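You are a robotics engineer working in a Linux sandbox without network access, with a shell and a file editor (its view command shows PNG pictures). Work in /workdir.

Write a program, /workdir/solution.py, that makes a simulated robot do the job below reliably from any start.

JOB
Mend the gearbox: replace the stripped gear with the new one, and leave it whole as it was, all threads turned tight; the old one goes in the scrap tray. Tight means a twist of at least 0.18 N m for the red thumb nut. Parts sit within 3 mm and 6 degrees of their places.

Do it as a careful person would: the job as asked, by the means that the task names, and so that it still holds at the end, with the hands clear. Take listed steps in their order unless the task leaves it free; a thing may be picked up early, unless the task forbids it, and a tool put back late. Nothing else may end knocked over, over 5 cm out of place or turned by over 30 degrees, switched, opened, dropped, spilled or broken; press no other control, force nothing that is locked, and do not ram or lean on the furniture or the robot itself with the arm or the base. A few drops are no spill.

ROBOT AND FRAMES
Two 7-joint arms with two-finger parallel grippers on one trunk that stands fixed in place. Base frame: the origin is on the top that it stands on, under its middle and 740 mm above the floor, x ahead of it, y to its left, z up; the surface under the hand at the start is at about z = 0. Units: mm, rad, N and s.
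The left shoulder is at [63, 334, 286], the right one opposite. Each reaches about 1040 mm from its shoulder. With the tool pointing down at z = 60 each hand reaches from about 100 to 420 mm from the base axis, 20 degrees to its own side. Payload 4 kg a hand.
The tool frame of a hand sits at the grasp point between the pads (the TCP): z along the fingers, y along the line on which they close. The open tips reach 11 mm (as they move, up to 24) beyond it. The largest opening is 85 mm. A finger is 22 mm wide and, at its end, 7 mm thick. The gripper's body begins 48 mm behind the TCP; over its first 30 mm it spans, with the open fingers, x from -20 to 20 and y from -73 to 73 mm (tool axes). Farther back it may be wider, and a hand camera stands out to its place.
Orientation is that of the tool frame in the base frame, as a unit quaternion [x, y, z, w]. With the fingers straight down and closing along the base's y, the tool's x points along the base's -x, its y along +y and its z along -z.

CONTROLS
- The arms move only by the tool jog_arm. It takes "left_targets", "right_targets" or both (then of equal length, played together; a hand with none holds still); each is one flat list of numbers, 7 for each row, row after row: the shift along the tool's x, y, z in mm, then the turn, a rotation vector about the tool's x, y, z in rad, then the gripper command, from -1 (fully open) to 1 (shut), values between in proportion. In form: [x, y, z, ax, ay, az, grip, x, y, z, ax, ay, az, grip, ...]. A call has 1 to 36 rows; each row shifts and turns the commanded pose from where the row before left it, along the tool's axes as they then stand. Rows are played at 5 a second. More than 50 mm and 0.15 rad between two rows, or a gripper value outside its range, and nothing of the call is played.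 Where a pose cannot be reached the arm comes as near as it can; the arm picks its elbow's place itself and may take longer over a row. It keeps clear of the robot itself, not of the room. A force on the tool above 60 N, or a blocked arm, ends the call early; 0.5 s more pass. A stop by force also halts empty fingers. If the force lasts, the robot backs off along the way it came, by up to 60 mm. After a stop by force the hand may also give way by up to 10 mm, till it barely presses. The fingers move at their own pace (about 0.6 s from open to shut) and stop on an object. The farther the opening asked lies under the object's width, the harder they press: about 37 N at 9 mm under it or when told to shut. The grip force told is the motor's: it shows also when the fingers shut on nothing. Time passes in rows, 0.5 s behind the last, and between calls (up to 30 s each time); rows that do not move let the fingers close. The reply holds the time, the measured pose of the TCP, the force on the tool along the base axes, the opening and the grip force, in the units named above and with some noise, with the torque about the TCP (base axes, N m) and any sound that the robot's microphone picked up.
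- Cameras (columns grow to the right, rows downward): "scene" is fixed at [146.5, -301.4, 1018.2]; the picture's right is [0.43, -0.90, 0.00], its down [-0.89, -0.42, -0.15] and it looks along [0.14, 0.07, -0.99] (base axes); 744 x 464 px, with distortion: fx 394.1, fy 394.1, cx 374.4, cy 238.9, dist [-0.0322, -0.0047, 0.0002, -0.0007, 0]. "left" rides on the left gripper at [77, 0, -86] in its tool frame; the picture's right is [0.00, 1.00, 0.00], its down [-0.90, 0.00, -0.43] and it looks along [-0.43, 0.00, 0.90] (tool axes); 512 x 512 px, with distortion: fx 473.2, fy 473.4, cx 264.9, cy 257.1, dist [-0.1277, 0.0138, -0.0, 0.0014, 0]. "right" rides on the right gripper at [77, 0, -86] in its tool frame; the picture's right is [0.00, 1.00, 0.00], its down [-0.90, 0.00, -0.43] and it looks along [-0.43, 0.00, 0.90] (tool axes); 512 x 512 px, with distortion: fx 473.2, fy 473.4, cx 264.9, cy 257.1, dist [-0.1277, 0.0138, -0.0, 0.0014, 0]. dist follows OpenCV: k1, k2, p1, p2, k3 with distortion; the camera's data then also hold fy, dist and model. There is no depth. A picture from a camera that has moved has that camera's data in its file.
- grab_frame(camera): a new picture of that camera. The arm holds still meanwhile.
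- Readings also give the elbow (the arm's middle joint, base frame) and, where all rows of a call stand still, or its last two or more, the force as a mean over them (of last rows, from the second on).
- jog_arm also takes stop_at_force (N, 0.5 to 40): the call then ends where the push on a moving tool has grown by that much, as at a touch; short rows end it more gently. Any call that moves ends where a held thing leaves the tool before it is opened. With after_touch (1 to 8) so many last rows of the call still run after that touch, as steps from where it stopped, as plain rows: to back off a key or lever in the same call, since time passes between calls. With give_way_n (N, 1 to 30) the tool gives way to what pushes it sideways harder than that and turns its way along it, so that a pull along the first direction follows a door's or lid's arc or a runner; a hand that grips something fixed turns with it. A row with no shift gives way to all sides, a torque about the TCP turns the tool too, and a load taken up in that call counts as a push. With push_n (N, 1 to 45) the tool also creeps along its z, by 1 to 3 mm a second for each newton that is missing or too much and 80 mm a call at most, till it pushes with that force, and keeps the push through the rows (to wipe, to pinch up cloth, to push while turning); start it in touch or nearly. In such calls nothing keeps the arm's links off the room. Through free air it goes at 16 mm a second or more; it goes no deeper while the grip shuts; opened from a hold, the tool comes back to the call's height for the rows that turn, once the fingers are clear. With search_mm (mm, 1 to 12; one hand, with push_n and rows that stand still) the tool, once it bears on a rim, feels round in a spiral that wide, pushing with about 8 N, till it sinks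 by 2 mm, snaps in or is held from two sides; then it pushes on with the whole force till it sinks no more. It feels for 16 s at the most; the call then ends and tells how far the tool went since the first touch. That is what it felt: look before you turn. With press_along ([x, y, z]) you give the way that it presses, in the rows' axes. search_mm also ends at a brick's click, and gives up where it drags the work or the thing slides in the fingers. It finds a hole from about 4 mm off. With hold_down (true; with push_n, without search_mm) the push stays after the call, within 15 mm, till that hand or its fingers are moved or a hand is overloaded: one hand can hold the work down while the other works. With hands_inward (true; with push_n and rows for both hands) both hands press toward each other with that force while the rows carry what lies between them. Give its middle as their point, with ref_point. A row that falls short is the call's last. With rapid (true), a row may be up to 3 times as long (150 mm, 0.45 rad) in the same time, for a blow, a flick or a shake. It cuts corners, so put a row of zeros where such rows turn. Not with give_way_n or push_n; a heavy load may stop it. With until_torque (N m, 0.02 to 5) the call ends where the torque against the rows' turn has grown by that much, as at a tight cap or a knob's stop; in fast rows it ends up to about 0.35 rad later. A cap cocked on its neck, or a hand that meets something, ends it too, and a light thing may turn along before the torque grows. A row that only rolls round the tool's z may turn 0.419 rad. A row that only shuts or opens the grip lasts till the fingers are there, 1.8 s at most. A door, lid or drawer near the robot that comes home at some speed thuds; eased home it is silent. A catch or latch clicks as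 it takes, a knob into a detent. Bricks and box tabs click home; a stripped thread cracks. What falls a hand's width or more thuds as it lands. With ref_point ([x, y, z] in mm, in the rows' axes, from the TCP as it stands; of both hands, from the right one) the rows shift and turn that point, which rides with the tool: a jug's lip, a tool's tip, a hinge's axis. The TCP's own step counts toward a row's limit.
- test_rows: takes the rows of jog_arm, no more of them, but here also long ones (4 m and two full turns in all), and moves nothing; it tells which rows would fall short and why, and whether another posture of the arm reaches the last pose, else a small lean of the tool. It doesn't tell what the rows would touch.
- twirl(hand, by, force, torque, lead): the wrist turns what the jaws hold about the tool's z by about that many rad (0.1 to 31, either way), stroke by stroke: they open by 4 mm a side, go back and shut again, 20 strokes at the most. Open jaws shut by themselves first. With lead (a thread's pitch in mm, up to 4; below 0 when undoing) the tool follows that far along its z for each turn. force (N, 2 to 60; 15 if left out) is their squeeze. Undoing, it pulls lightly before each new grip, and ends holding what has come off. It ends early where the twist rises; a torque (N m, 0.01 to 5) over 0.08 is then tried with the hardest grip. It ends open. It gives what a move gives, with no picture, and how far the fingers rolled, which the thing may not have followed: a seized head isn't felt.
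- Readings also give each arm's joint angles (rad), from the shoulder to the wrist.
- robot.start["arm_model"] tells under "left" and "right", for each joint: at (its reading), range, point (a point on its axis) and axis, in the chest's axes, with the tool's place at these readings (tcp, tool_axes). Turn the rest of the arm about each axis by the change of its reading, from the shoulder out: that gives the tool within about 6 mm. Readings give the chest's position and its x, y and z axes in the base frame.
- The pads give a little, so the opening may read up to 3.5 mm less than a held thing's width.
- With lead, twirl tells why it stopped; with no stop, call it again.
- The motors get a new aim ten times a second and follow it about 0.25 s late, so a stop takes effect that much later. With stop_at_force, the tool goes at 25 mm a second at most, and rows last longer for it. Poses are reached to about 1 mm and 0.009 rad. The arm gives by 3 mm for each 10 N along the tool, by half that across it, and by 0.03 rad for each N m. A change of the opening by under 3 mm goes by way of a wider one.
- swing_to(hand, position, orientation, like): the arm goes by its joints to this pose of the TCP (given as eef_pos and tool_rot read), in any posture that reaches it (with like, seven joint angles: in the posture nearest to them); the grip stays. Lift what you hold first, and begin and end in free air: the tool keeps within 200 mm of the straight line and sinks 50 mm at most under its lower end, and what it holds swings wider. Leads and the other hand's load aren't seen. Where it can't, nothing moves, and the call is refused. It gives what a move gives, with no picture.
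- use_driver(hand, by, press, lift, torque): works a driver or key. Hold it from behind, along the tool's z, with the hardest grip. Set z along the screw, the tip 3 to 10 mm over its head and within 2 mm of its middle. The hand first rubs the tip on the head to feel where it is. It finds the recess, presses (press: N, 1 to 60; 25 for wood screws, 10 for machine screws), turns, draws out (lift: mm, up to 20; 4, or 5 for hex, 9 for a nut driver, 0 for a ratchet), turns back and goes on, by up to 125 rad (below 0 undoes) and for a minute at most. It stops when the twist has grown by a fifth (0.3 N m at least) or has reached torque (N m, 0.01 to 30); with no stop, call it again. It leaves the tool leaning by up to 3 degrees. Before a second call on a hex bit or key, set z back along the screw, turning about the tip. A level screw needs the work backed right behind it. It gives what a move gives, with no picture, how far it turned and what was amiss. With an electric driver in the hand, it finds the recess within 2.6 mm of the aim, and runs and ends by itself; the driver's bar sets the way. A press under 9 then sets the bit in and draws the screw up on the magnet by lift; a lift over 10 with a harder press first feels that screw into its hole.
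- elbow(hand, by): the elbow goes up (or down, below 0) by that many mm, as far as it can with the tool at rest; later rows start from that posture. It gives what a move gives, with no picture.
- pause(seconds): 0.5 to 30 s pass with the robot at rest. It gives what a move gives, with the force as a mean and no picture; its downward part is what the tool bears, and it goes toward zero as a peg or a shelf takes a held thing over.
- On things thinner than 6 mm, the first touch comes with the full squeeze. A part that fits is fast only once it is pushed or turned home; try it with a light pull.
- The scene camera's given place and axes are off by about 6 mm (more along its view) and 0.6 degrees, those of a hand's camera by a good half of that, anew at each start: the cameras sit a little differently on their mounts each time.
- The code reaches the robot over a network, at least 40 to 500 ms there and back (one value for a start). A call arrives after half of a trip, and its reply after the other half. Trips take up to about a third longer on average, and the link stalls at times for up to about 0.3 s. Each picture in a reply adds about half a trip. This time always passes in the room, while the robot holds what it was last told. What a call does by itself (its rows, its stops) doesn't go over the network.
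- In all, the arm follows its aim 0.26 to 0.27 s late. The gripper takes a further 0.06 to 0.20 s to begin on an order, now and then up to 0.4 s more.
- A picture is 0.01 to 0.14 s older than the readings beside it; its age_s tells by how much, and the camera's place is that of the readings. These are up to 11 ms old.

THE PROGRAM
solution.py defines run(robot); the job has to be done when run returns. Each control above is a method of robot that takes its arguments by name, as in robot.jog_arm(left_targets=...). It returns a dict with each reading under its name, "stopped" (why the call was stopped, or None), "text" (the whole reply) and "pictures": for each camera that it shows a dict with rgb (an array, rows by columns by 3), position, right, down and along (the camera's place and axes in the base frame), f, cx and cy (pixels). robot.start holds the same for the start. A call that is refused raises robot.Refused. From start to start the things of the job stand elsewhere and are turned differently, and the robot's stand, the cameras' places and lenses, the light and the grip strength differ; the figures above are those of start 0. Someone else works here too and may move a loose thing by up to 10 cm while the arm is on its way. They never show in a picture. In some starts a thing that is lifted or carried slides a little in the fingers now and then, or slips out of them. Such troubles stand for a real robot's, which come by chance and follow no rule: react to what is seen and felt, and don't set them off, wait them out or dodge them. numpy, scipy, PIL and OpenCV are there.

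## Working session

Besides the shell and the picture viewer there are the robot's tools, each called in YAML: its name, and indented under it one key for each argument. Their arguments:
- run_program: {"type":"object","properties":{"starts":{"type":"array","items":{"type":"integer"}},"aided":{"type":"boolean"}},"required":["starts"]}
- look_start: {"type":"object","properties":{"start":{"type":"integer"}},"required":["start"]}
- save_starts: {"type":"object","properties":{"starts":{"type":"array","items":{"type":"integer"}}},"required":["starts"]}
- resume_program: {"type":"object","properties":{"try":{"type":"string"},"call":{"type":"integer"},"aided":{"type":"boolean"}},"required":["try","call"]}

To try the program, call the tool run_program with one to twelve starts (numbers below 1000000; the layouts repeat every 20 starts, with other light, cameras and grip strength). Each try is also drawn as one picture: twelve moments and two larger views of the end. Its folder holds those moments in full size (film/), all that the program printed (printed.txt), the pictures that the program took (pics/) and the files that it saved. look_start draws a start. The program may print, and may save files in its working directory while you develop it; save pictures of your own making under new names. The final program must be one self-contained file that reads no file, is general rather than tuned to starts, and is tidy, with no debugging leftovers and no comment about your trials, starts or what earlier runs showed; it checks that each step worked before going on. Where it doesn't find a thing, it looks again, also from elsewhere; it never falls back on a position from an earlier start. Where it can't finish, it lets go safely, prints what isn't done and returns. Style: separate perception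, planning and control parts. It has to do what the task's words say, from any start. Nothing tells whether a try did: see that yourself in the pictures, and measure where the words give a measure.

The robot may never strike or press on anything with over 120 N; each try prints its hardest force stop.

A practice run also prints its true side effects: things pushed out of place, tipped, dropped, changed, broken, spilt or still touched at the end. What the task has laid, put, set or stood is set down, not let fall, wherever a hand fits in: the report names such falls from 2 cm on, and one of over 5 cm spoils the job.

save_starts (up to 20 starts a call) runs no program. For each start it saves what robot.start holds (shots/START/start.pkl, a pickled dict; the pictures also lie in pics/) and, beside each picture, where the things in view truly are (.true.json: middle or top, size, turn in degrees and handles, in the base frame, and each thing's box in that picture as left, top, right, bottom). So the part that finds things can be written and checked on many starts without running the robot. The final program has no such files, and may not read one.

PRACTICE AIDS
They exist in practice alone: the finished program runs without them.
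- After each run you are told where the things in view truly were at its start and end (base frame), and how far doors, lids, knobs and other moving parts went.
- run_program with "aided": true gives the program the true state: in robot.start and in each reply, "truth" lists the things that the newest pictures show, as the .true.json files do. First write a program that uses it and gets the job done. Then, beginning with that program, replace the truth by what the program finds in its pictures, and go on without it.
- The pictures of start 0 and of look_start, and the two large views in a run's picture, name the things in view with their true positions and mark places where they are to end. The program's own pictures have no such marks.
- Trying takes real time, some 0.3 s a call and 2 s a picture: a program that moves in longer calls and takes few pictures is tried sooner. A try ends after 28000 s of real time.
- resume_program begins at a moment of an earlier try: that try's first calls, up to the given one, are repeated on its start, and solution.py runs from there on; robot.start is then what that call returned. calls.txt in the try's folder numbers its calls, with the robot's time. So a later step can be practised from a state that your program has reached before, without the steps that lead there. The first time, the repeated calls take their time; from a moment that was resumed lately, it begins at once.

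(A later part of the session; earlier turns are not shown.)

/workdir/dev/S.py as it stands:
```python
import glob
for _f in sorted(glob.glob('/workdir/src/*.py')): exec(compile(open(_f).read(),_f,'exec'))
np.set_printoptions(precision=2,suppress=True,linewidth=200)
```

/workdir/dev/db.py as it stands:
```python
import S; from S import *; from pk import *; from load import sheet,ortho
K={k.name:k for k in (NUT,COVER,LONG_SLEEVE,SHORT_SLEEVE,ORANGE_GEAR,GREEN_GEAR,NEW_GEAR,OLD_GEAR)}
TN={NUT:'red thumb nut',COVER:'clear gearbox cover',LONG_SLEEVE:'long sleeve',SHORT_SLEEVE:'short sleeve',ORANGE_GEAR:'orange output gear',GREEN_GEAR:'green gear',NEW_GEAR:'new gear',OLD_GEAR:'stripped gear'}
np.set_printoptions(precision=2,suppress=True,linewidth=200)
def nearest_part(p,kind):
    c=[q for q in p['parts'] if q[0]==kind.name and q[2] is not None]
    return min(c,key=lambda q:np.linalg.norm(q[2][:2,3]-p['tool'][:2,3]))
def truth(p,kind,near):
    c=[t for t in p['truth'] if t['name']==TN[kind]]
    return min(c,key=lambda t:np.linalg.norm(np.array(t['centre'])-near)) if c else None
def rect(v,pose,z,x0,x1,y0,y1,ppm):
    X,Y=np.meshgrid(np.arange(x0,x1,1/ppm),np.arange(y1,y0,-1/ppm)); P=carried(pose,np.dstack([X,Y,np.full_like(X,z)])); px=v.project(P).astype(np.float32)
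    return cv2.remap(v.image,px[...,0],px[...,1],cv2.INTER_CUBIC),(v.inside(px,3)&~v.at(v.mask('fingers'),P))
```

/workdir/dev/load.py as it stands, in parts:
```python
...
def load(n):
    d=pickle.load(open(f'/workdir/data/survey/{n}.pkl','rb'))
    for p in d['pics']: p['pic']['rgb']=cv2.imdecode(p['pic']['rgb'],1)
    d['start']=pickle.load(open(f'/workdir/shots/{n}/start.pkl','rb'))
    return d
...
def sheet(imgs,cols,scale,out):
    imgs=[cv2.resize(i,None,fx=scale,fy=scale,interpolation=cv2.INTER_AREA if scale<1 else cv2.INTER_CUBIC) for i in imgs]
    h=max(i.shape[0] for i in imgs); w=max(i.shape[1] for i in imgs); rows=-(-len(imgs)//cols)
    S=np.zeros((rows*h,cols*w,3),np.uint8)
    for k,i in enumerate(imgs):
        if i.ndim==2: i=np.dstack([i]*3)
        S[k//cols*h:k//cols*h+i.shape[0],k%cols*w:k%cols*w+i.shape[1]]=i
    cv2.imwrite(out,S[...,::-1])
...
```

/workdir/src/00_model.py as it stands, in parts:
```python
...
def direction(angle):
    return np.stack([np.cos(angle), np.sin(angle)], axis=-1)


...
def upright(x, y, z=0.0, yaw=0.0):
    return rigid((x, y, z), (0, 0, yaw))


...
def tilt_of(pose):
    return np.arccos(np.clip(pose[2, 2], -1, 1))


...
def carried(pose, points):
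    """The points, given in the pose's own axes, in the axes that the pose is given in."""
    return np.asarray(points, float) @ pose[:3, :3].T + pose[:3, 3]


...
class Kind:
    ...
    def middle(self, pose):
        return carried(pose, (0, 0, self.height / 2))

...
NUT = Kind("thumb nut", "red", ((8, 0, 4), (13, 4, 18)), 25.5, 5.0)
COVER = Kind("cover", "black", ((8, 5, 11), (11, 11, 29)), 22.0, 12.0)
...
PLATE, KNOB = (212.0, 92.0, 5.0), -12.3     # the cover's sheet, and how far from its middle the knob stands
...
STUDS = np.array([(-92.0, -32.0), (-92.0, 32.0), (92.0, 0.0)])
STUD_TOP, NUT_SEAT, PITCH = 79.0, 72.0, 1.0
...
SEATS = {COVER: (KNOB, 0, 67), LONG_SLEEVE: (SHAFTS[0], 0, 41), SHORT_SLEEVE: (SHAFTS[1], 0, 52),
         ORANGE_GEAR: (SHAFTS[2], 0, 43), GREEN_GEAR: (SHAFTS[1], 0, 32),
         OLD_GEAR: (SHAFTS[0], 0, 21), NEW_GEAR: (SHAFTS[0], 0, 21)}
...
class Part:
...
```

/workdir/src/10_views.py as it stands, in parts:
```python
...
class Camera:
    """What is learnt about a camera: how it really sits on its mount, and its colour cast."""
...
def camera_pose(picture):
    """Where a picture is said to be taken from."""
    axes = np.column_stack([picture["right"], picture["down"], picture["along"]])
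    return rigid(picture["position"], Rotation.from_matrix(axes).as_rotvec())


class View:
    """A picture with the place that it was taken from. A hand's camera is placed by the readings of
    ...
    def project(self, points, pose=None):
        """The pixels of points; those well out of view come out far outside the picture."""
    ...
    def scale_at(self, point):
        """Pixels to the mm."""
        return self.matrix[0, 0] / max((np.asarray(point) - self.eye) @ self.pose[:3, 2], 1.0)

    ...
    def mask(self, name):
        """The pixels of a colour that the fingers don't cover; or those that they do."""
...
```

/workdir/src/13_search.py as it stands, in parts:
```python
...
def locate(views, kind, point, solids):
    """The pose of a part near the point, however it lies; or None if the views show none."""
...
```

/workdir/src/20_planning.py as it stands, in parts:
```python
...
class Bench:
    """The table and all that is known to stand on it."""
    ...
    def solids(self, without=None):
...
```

```bash
cd /workdir/dev; cat > fal.py <<'E'
from db import *
import pickle
F=pickle.load(open('/workdir/data/fallen.pkl','rb'))
def case(i):
    c=F[i]; cams={}; V=[]
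    for p in c['pics']:
        if p['cam'] not in cams:
            cam=cams[p['cam']]=Camera(p['on_tool'] if 'on_tool' in p else np.linalg.inv(p['tool'])@camera_pose(p['pic'])); cam.mount=p['mount']; cam.calibrated=True
        q=dict(p['pic']); q['rgb']=rgb(p); V.append(View(q,cams[p['cam']],p['tool'],p['width']))
    p=c['pics'][0]; B=Bench.__new__(Bench); B.pillars=[]; B.strays=[]; B.map=None; B.box=p['box']; B.tray=p['tray']
    seats=[(NUT,(*s,NUT_SEAT)) for s in STUDS]+list(SEATS.items())
    B.parts=[Part(K[n],B.box@upright(*s),pose,place) for (n,place,pose),(k,s) in zip(p['parts'],seats)]
    part=[q for q in B.parts if q.name==c['kind'] and q.place=='lost'][0]
    return c,V,B,part
def crop(v,pt,mm=36,size=220,img=None):
    px=v.project(np.array(pt,float)); r=mm*v.scale_at(pt); M=np.array([[size/2/r,0,size/2-px[0]*size/2/r],[0,size/2/r,size/2-px[1]*size/2/r]])
    return cv2.warpAffine(np.clip(v.image*1.3,0,255).astype(np.uint8) if img is None else img,M,(size,size),flags=cv2.INTER_LINEAR)
if __name__=='__main__':
    import sys
    ims=[]
    for i in map(int,sys.argv[1:]):
        c,V,B,part=case(i); row=[crop(v,c['truth']['centre'],max(26,part.kind.reach+8)) for v in V]; ims+=row+[row[0]*0]*(5-len(row))
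        ims+=[crop(V[0],c['truth']['centre'],max(26,part.kind.reach+8),img=np.dstack([V[0].mask(k)*np.uint8(255) for k in (part.kind.colour,'black','table')]))]
    sheet(ims,6,1,'/tmp/f.png')
E
python3 fal.py 32 33 34 35 84 107
```

```text
(no output)
```

View /tmp/f.png

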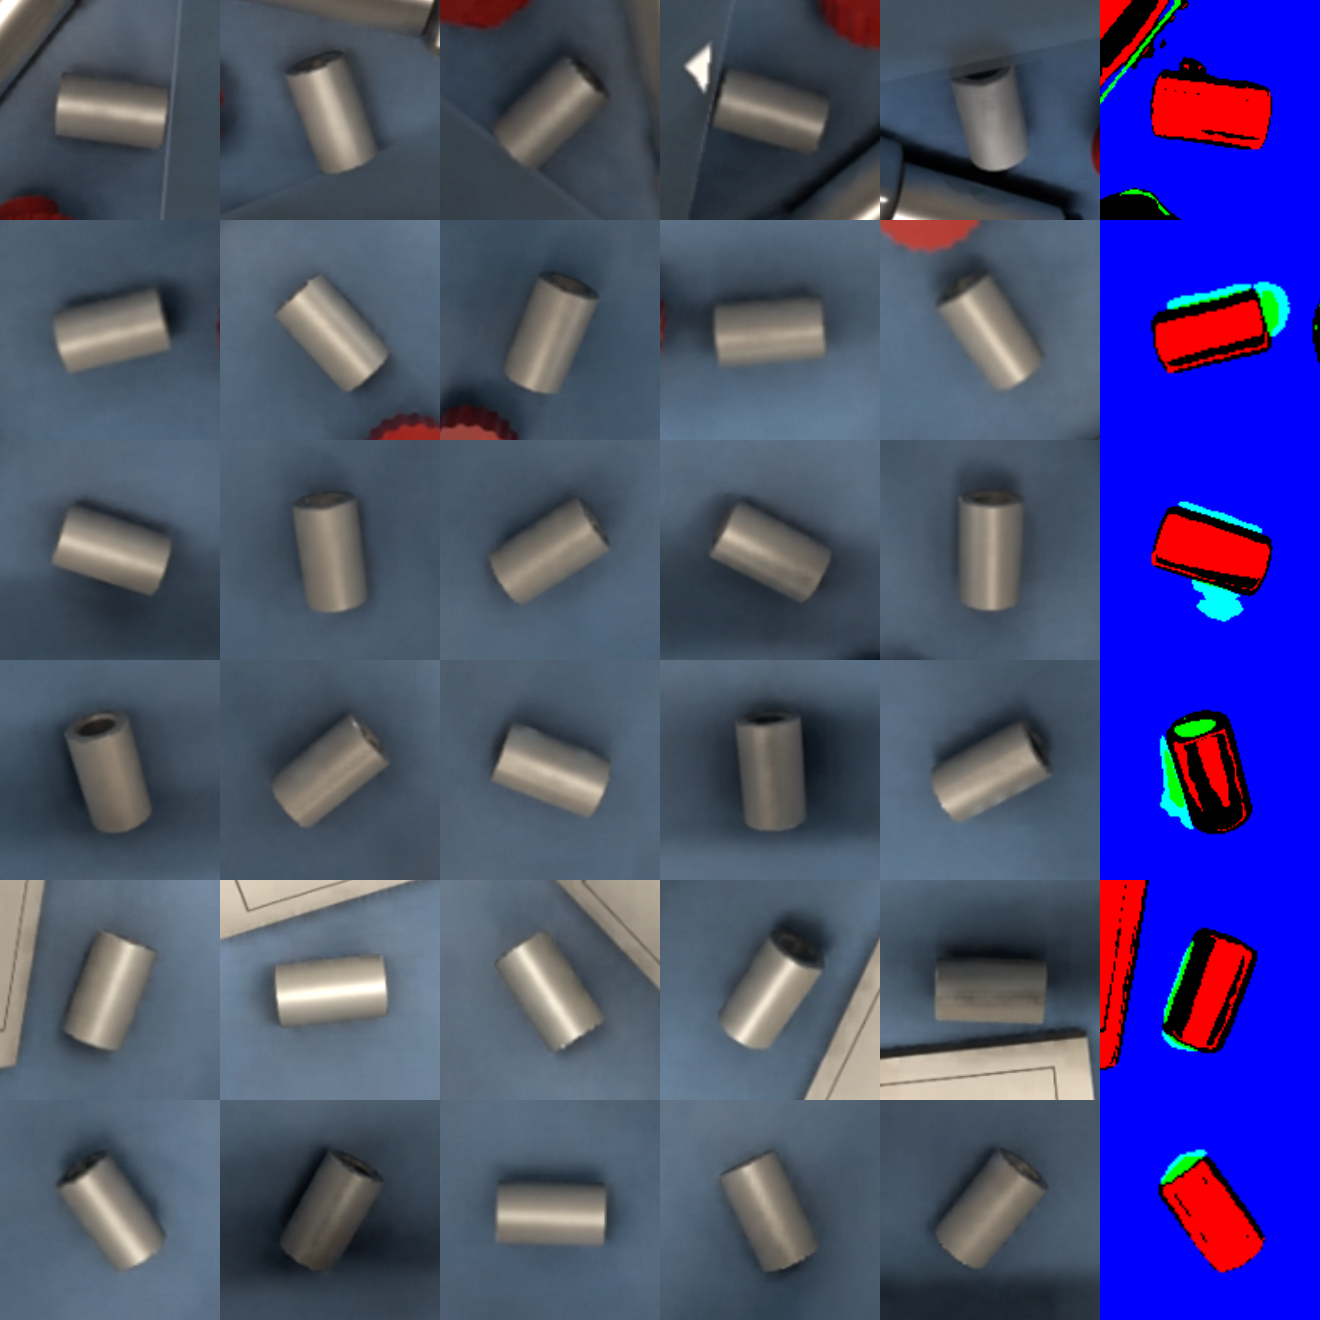

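```bash
cd /workdir/dev; cat > a2.py <<'E'
from fal import *
import sys,time
bad=0; t0=time.time()
for i in (map(int,sys.argv[1:]) if len(sys.argv)>1 else range(len(F))):
    c,V,B,part=case(i); t=c['truth']; k=part.kind; true=np.array(t['centre'])
    if np.linalg.norm(true[:2]-part.seat[:2,3])<4: continue
    pt=np.array([*(true[:2]+np.random.default_rng(i).normal(0,3,2)),k.height/2])
    if k is COVER: pt[:2]+=KNOB*direction(np.radians(t['yaw']))
    p=locate(V,k,pt,B.solids(part)); tt=t['tilt']
    if k.reversible: tt=min(tt,180-tt)
    if p is None: err='None'; ok=False
    else:
        mid=k.middle(p) if k is not COVER else carried(p,(-KNOB,0,14.5)); d=mid-true; tilt=np.degrees(tilt_of(p))
        if k is COVER: d[:2]=min((d[:2],carried(p,(KNOB,0,0))[:2]-true[:2]),key=np.linalg.norm)
        ok=np.linalg.norm(d)<2.5 and abs(tilt-tt)<10; err='d %s tilt %.0f'%(d.round(1),tilt)
    bad+=not ok
    if not ok or len(sys.argv)>1: print(i,c['run'],k.name,t['centre'],'t',t['tilt'],len(V),'->',err,'' if ok else 'BAD')
print('bad',bad,'cpu %.0f'%(time.time()-t0))
E
python3 a2.py
```

```text
2 024_start13 thumb nut [215.0, 56.0, 81.0] t 0 5 -> None BAD
11 025_start16 thumb nut [249.0, 304.0, 9.0] t 0 5 -> d [ 1.  -0.5  9.9] tilt 173 BAD
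17 026_start25 orange gear [379.0, 23.0, 26.0] t 0 5 -> d [-1.2 -1.2 -5. ] tilt 0 BAD
31 027_start40 cover [297.0, -14.0, 18.0] t 4 5 -> d [ 0.4  1.2 -3.5] tilt 0 BAD
32 027_start40 long sleeve [299.0, -76.0, 7.0] t 90 5 -> d [0.7 0.4 5. ] tilt 60 BAD
34 027_start41 long sleeve [265.0, -31.0, 7.0] t 90 5 -> None BAD
35 027_start41 long sleeve [390.0, -304.0, 7.0] t 90 5 -> d [-0.3 -0.2  5.9] tilt 55 BAD
47 027_start44 cover [333.0, -223.0, 26.0] t 16 5 -> d [-9.8 11.8 -0.7] tilt 0 BAD
49 027_start44 stripped gear [284.0, -180.0, 16.0] t 14 5 -> d [-2.6 -0.9 -0.2] tilt 0 BAD
56 027_start45 thumb nut [191.0, -213.0, 81.0] t 0 5 -> d [0.1 0.1 5.5] tilt 179 BAD
58 027_start45 green gear [497.0, 178.0, 10.0] t 180 5 -> d [-0.1  0.2 10.8] tilt 0 BAD
60 027_start45 stripped gear [344.0, -174.0, 29.0] t 50 5 -> d [-1.8  0.3 -2.3] tilt 53 BAD
81 027_start49 orange gear [242.0, -17.0, 53.0] t 61 1 -> None BAD
84 027_start52 long sleeve [364.0, 244.0, 7.0] t 90 5 -> d [-0.8  0.1  7.7] tilt 34 BAD
91 027_start57 thumb nut [251.0, 93.0, 81.0] t 0 5 -> d [ 0.4 -0.2  5.5] tilt 178 BAD
99 027_start57 orange gear [351.0, 40.0, 16.0] t 123 3 -> d [0.5 1.  2.5] tilt 124 BAD
107 027_start59 long sleeve [327.0, 15.0, 7.0] t 90 5 -> d [-0.6  0.2  6.8] tilt 47 BAD
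bad 17 cpu 213
```

```bash
cd /workdir/dev; python3 fal.py 11 17 58 60 71 47; cd ..; grep -n -A12 "INJECT cover" data/r027/027_start45.txt | cut -c1-200 | grep -v test_rows | head -70
```

```text
292:3492.5 #1963 INJECT cover row 8 of 20 at [257.  -63.7 135.5] in box [-188.5   42.   135.5]
293-3493.9 #1964   insert left RAISED Retry('the cover is not in the fingers')
294-3496.4 #1966   put_aside left -> None
295-3531.7 #1991     close_views [208.6 -49.8  14.5] -> .
296-3531.7 #1991       fit_silhouettes cover [208.6 -49.8  14.5] -> pose[263.5 -43.4  16.8] y0.0 t1.4
297-3531.7 #1991     locate cover [208.6 -49.8  14.5] -> pose[263.4 -43.2  16.8] y-152.8 t0.0
298-3531.7 #1991   find cover<astray pose[263.4 -43.2  16.8] y-152.8 t0.0> -> None
299-3531.7 #1991       find result TRUE [252.0, -49.0, 33.0] y-153.0 t0 mine [263.4 -43.2  31.3] t0
300-3544.0 #1996       seen cover astray d [-0.9  0.7] pose[262.5 -42.5  16.8] y-152.7 t0.0 TRUE [252.0, -49.0, 33.0] y-153.0 t0
301-3563.3 #2008   pick_up left cover<hand pose[262.5 -42.5  16.8] y-152.7 t0.0> -> None
302-3571.8 #2013    reply [271.5  56.4  35.3] F [-0.6  0.3  2.6] w 22.0 stopped in row 5 (left hand): touch
303-3575.7 #2017       seen cover table d [ 0.2 -0.2] pose[271.7  55.8   0. ] y160.6 t0.0 TRUE [260.0, 59.0, 15.0] y161.0 t0
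304-3575.7 #2017   park left 0.00 [] -> None
```

View /tmp/f.png

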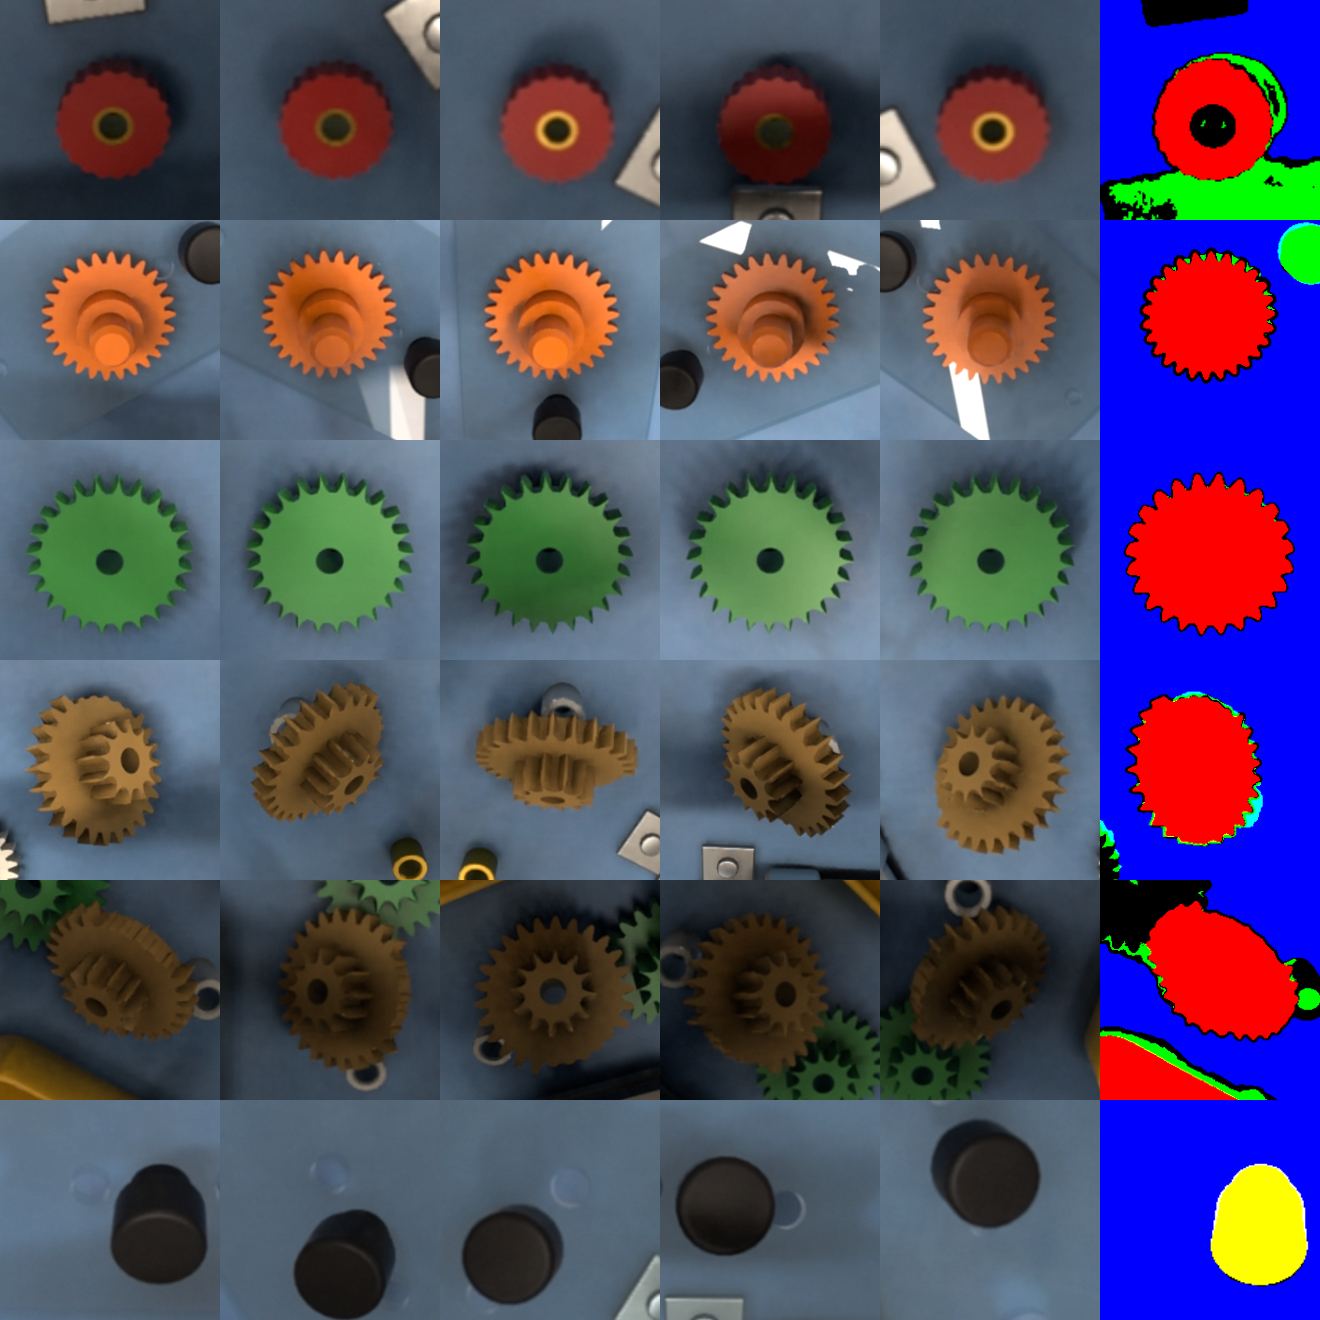

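```bash
cd /workdir; sed -n 305,345p data/r027/027_start45.txt | cut -c1-190 | grep -v test_rows; echo; grep -v test_rows data/r027/027_start44.txt | grep -A40 "INJECT cover" | cut -c1-190 | head -50
```

```text
3579.5 #2021       seen cover table d [ 0.1 -0. ] pose[271.8  55.7   0. ] y160.6 t0.0 TRUE [260.0, 59.0, 15.0] y161.0 t0
3582.4 #2024       seen cover table d [-0.4 -1. ] pose[271.5  54.7   0. ] y160.5 t0.0 TRUE [260.0, 59.0, 15.0] y161.0 t0
3594.5 #2034       hold cover w 22.0 d [-0.7  0.1] dyaw 0.04 pose[271.8  54.8   0. ] y160.5 t0.0 TRUE [261.0, 59.0, 15.0] y161.0 t0
3599.3 #2035   pick_up left cover<hand pose[271.5  54.7   0. ] y160.5 t0.0> -> None
3605.6 #2039       hold cover w 21.5 d [3.8 0.1] dyaw -0.02 pose[ 216.1 -240.3  100.6] y-90.3 t0.1 TRUE [216.0, -252.0, 112.0] y-90.0 t0
3605.6 #2039   insert left RAISED Retry('the cover slid in the fingers')
3615.8 #2044    reply [272.1  55.4  40. ] F [1.6 0.9 0.4] w 21.5 stopped in row 8 (left hand): touch
3621.0 #2049       seen cover table d [ 0.3 -0.1] pose[272.4  56.    0. ] y160.2 t0.0 TRUE [261.0, 60.0, 15.0] y160.0 t0
3621.0 #2049     park left 0.00 -> None
3621.0 #2049   put_aside left -> None
3624.8 #2053       seen cover table d [-0.1 -0. ] pose[272.3  56.    0. ] y160.2 t0.0 TRUE [261.0, 60.0, 15.0] y160.0 t0
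3627.9 #2056       seen cover table d [0.1 0.5] pose[272.3  56.5   0. ] y160.2 t0.0 TRUE [261.0, 60.0, 15.0] y160.0 t0
3640.3 #2066       hold cover w 22.0 d [0.3 0.1] dyaw 0.00 pose[272.5  56.5   0. ] y160.2 t0.0 TRUE [260.0, 60.0, 15.0] y160.0 t0
3645.2 #2067   pick_up left cover<hand pose[272.3  56.5   0. ] y160.2 t0.0> -> None
3652.9 #2072       hold cover w 21.5 UNSEEN pose[ 214.6 -239.7  100.8] y-90.3 t0.1 TRUE [215.0, -252.0, 110.0] y-93.0 t1
3660.3 #2077    reply [ 214.  -240.2  119.7] F [-0.3  0.3  0.1] w 21.5 stopped in row 9 (left hand): touch
3670.1 #2080     press left 4 -> None
3672.1 #2081    reply [ 213.9 -240.7  110.1] F [-1.2  0.4 -1.5] w 21.5 stopped in row 6 (left hand): touch
3680.5 #2083     press left 4 -> None
3682.1 #2084    reply [ 214.  -241.   108.5] F [-1.2 -0.3  0.7] w 21.5 stopped in row 4 (left hand): touch
3690.5 #2086     press left 4 -> None
3692.2 #2087    reply [ 214.1 -241.   108.1] F [-1.8  0.  -0.3] w 21.5 stopped in row 5 (left hand): touch
3693.4 #2088   insert left RAISED Retry('the cover stopped 5.0 mm short of its seat')
3703.7 #2093    reply [272.7  56.2  44.8] F [-0.4  0.2 -0.6] w 21.5 stopped in row 8 (left hand): touch
3704.9 #2094     park left 0.00 RAISED Retry('something is in the way of the cover')
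3704.9 #2094   put_aside left RAISED Retry('something is in the way of the cover')
3713.6 #2099    reply [393.2  55.3  44.7] F [0.1 0.4 1.1] w 21.5 stopped in row 8 (left hand): touch
3714.8 #2100     park left 0.00 RAISED Retry('something is in the way of the cover')
3714.8 #2100   put_aside left RAISED Retry('something is in the way of the cover')
3726.7 #2105    reply [ 391.6 -208.4   46.6] F [-0.4 -0.2  0.6] w 21.1 stopped in row 8 (left hand): touch
3728.1 #2106     park left 0.00 RAISED Retry('something is in the way of the cover')
3728.1 #2106   put_aside left RAISED Retry('something is in the way of the cover')
3738.1 #2111    reply [488.6 128.   46.3] F [-1.6 -0.4  0. ] w 21.1 stopped in row 8 (left hand): touch
3739.2 #2112     park left 0.00 RAISED Retry('something is in the way of the cover')
3739.2 #2112   put_aside left RAISED Retry('something is in the way of the cover')
3748.9 #2117    reply [344.1 153.2  46.6] F [ 0.6  1.1 -0.2] w 21.1 stopped in row 7 (left hand): touch
3750.0 #2118     park left 0.00 RAISED Retry('something is in the way of the cover')
3750.0 #2118   put_aside left RAISED Retry('something is in the way of the cover')
3759.6 #2123    reply [177.4 102.5  46.5] F [ 0.7 -0.6  1.2] w 21.1 stopped in row 7 (left hand): touch
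3760.7 #2124     park left 0.00 RAISED Retry('something is in the way of the cover')
3760.7 #2124   put_aside left RAISED Retry('something is in the way of the cover')

 666.1 #339 INJECT cover row 6 of 22 at [ 318.7 -197.8  136.4] in box [-104.3  103.8  136.5]
 667.1 #340   park left 0.00 [] RAISED Retry('the cover is not in the fingers')
 669.3 #342   put_aside left -> None
 700.9 #368     close_views [ 314.6 -110.1   14.5] -> .
 700.9 #368       fit_silhouettes cover [ 314.6 -110.1   14.5] -> None
 700.9 #368     locate cover [ 314.6 -110.1   14.5] -> None
 734.5 #391     close_views [394.1 -81.7  14.5] -> .
 734.5 #391       fit_silhouettes cover [394.1 -81.7  14.5] -> None
 734.5 #391     locate cover [394.1 -81.7  14.5] -> None
 768.7 #415     close_views [ 335.  -205.8   14.5] -> .
 768.7 #415       fit_silhouettes cover [ 335.  -205.8   14.5] -> pose[ 332.3 -210.7   11.1] y0.2 t12.9
 768.7 #415     locate cover [ 335.  -205.8   14.5] -> pose[ 335.5 -211.2   10.8] y0.0 t0.0
 768.7 #415   find cover<astray pose[ 335.5 -211.2   10.8] y0.0 t0.0> -> None
 768.7 #415       find result TRUE [333.0, -223.0, 26.0] y-99.0 t16 mine [ 335.5 -211.2   25.3] t0
 779.8 #420       UNSEEN cover astray d [0. 0.] pose[ 335.5 -211.2   10.8] y0.0 t0.0 TRUE [333.0, -223.0, 26.0] y-99.0 t16
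 792.7 #429   pick_up left cover<hand pose[ 335.5 -211.2   10.8] y0.0 t0.0> -> None
 800.0 #433    reply [391.9  56.5  48.9] F [-0.2 -0.1 -0.9] w 23.5 stopped in row 7 (left hand): touch
 801.0 #434   park left 0.00 [] RAISED Retry('something is in the way of the cover')
 813.0 #440    reply [489.8   7.2  34.8] F [ 0.5  0.8 -0.2] w 22.0 stopped in row 9 (left hand): touch
 816.3 #444       UNSEEN cover lost d [0. 0.] pose[488.5   7.1   0. ] y-90.1 t0.0 TRUE [477.0, 9.0, 15.0] y170.0 t0
 816.3 #444     park left 0.00 RAISED Retry('the cover is not where it was')
 816.3 #444   put_aside left RAISED Retry('the cover is not where it was')
 851.1 #469     close_views [399.6 -59.7  14.5] -> .
 851.1 #469       fit_silhouettes cover [399.6 -59.7  14.5] -> None
 851.1 #469     locate cover [399.6 -59.7  14.5] -> None
 886.2 #493     close_views [487.9   8.5  14.5] -> .
 886.2 #493       fit_silhouettes cover [487.9   8.5  14.5] -> pose[489.5   8.3  -1.1] y-0.0 t3.0
 886.2 #493     locate cover [487.9   8.5  14.5] -> pose[488.7   7.4   0. ] y170.5 t0.0
 886.2 #493   find cover<table pose[488.7   7.4   0. ] y170.5 t0.0> -> None
 886.2 #493       find result TRUE [477.0, 9.0, 15.0] y170.0 t0 mine [488.7   7.4  14.5] t0
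 886.2 #493 bring cover<table pose[488.7   7.4   0. ] y170.5 t0.0> table -> None
 896.1 #497       seen long sleeve seat d [ 0. -0.] pose[ 215.  -271.4   40.9] y-90.0 t0.0 TRUE [215.0, -271.0, 54.0] y-88.0 t0
 911.4 #509   pick_up left long sleeve<hand pose[ 215.  -271.4   40.9] y-90.0 t0.0> -> None
 919.7 #514    reply [ 151.8 -136.6   34.1] F [ 0.1 -0.9  0.8] w 15.0 stopped in row 11 (left hand): touch
 924.6 #519       seen long sleeve table d [0.1 0.1] pose[ 151.8 -136.5    0. ] y-79.1 t0.0 TRUE [152.0, -136.0, 13.0] y-77.0 t0
 924.6 #519   park left 0.00 [] -> None
 924.6 #519 bring long sleeve<table pose[ 151.8 -136.5    0. ] y-79.1 t0.0> table -> None
 928.5 #523       seen short sleeve seat d [-0.2 -0.3] pose[ 214.7 -308.2   51.9] y-90.0 t0.0 TRUE [215.0, -308.0, 59.0] y-95.0 t0
 944.1 #536   pick_up left short sleeve<hand pose[ 214.7 -308.2   51.9] y-90.0 t0.0> -> None
 953.0 #541    reply [272.4 -64.5  27.7] F [ 0.   0.3 -0.7] w 13.7 stopped in row 11 (left hand): touch
 957.4 #546       seen short sleeve table d [0.  0.3] pose[272.4 -64.9   0. ] y-112.8 t0.0 TRUE [272.0, -65.0, 7.0] y-113.0 t0
```

```bash
cd /workdir; grep -h -E "hold .*UNSEEN" data/r02[4-7]/*.txt | cut -c1-170; grep -h -E " hold " data/r02[4-7]/*.txt | wc -l; echo; grep -h -E "UNSEEN" data/r02[67]/*.txt | grep -v hold | cut -c1-170
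```

```text
1116.8 #684       hold short sleeve w 13.9 UNSEEN pose[215.8  42.   92.5] y-89.8 t0.2 TRUE [214.0, 43.0, 98.0] y-90.0 t1
1419.9 #768       hold cover w 22.1 UNSEEN pose[391.5  55.2  -0. ] y14.3 t0.2 TRUE [403.0, 58.0, 15.0] y14.0 t0
1357.2 #727       hold cover w 22.0 UNSEEN pose[249.6 174.6  -0.2] y50.4 t0.1 TRUE [257.0, 184.0, 15.0] y50.0 t0
1534.2 #986       hold cover w 21.6 UNSEEN pose[ 214.3 -289.6  103.4] y-89.7 t0.2 TRUE [214.0, -302.0, 115.0] y-89.0 t0
1621.5 #1041       hold cover w 22.0 UNSEEN pose[ 217.3 -289.4  100.2] y-89.7 t0.3 TRUE [217.0, -301.0, 115.0] y-90.0 t0
3402.0 #1910       hold cover w 21.7 UNSEEN pose[ 214.7 -239.4  101.8] y-90.1 t0.6 TRUE [216.0, -252.0, 112.0] y-87.0 t1
3652.9 #2072       hold cover w 21.5 UNSEEN pose[ 214.6 -239.7  100.8] y-90.3 t0.1 TRUE [215.0, -252.0, 110.0] y-93.0 t1
729

1338.4 #837       UNSEEN cover lost d [0. 0.] pose[417.5  55.1   0. ] y146.8 t0.0 TRUE [478.0, 85.0, 15.0] y148.0 t0
1101.2 #539       UNSEEN long sleeve lost d [0. 0.] pose[198.9 -64.5   0. ] y-88.8 t0.0 TRUE [199.0, -65.0, 13.0] y-89.0 t0
1126.3 #693       UNSEEN orange gear lost d [0. 0.] pose[ 272.5 -184.1    0. ] y-122.9 t0.0 TRUE [184.0, -216.0, 21.0] y-122.0 t0
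1314.3 #833       UNSEEN cover lost d [0. 0.] pose[ 488.2 -257.3    0. ] y34.6 t0.0 TRUE [498.0, -250.0, 15.0] y35.0 t0
1382.7 #702       UNSEEN long sleeve astray d [0. 0.] pose[ 239.  -148.2   41. ] y-45.0 t0.0 TRUE [299.0, -76.0, 7.0] y166.0 t90
 698.2 #396       UNSEEN long sleeve lost d [0. 0.] pose[272.  -17.3   0. ] y-126.3 t0.0 TRUE [265.0, -31.0, 7.0] y154.0 t90
1350.3 #811       UNSEEN long sleeve astray d [0. 0.] pose[ 214.9 -221.6   40.9] y-90.0 t0.0 TRUE [265.0, -31.0, 7.0] y154.0 t90
2634.4 #1646       UNSEEN long sleeve lost d [0. 0.] pose[ 392.5 -304.1    0. ] y-60.0 t0.0 TRUE [394.0, -306.0, 13.0] y105.0 t180
1388.8 #882       UNSEEN short sleeve astray d [0. 0.] pose[215.   42.2  52. ] y-90.0 t0.0 TRUE [414.0, 130.0, 7.0] y-176.0 t90
2638.7 #1756       UNSEEN short sleeve astray d [0. 0.] pose[215.   42.2  52. ] y-90.0 t0.0 TRUE [414.0, 130.0, 7.0] y-176.0 t90
 779.8 #420       UNSEEN cover astray d [0. 0.] pose[ 335.5 -211.2   10.8] y0.0 t0.0 TRUE [333.0, -223.0, 26.0] y-99.0 t16
 816.3 #444       UNSEEN cover lost d [0. 0.] pose[488.5   7.1   0. ] y-90.1 t0.0 TRUE [477.0, 9.0, 15.0] y170.0 t0
1095.3 #640       UNSEEN stripped gear astray d [0. 0.] pose[ 281.5 -181.2    5.7] y0.0 t0.0 TRUE [284.0, -180.0, 16.0] y-74.0 t14
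1868.2 #1162       UNSEEN thumb nut lost d [0. 0.] pose[ 320.9 -111.3    0. ] y-78.5 t0.0 TRUE [308.0, -97.0, 9.0] y16.0 t0
1390.2 #723       UNSEEN green gear astray d [0. 0.] pose[496.9 178.2  10.8] y0.0 t0.0 TRUE [497.0, 178.0, 10.0] y-69.0 t180
1820.0 #970       UNSEEN green gear astray d [0. 0.] pose[ 214.9 -257.9   32. ] y-90.0 t0.0 TRUE [497.0, 178.0, 10.0] y-69.0 t180
3227.0 #1786       UNSEEN long sleeve lost d [0. 0.] pose[ 344.1 -182.7    0. ] y-32.5 t0.0 TRUE [359.0, -190.0, 13.0] y-27.0 t0
1342.8 #803       UNSEEN short sleeve astray d [0. 0.] pose[215.1  42.1  52. ] y-90.0 t0.0 TRUE [363.0, 42.0, 7.0] y26.0 t90
3090.0 #1929       UNSEEN short sleeve astray d [0. 0.] pose[215.1  42.1  52. ] y-90.0 t0.0 
1416.2 #841       UNSEEN long sleeve astray d [0. 0.] pose[215.   78.4  41. ] y-90.0 t0.0 
2907.4 #1780       UNSEEN long sleeve astray d [0. 0.] pose[215.   78.4  41. ] y-90.0 t0.0 
4356.4 #2717       UNSEEN long sleeve astray d [0. 0.] pose[215.   78.4  41. ] y-90.0 t0.0 
3864.5 #2251       UNSEEN long sleeve astray d [0. 0.] pose[215.   78.5  41. ] y-90.0 t0.0 TRUE [325.0, 13.0, 7.0] y-125.0 t90
4743.6 #2744       UNSEEN long sleeve lost d [0. 0.] pose[344.1   7.7   0. ] y-70.8 t0.0 TRUE [342.0, 1.0, 7.0] y165.0 t90
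```

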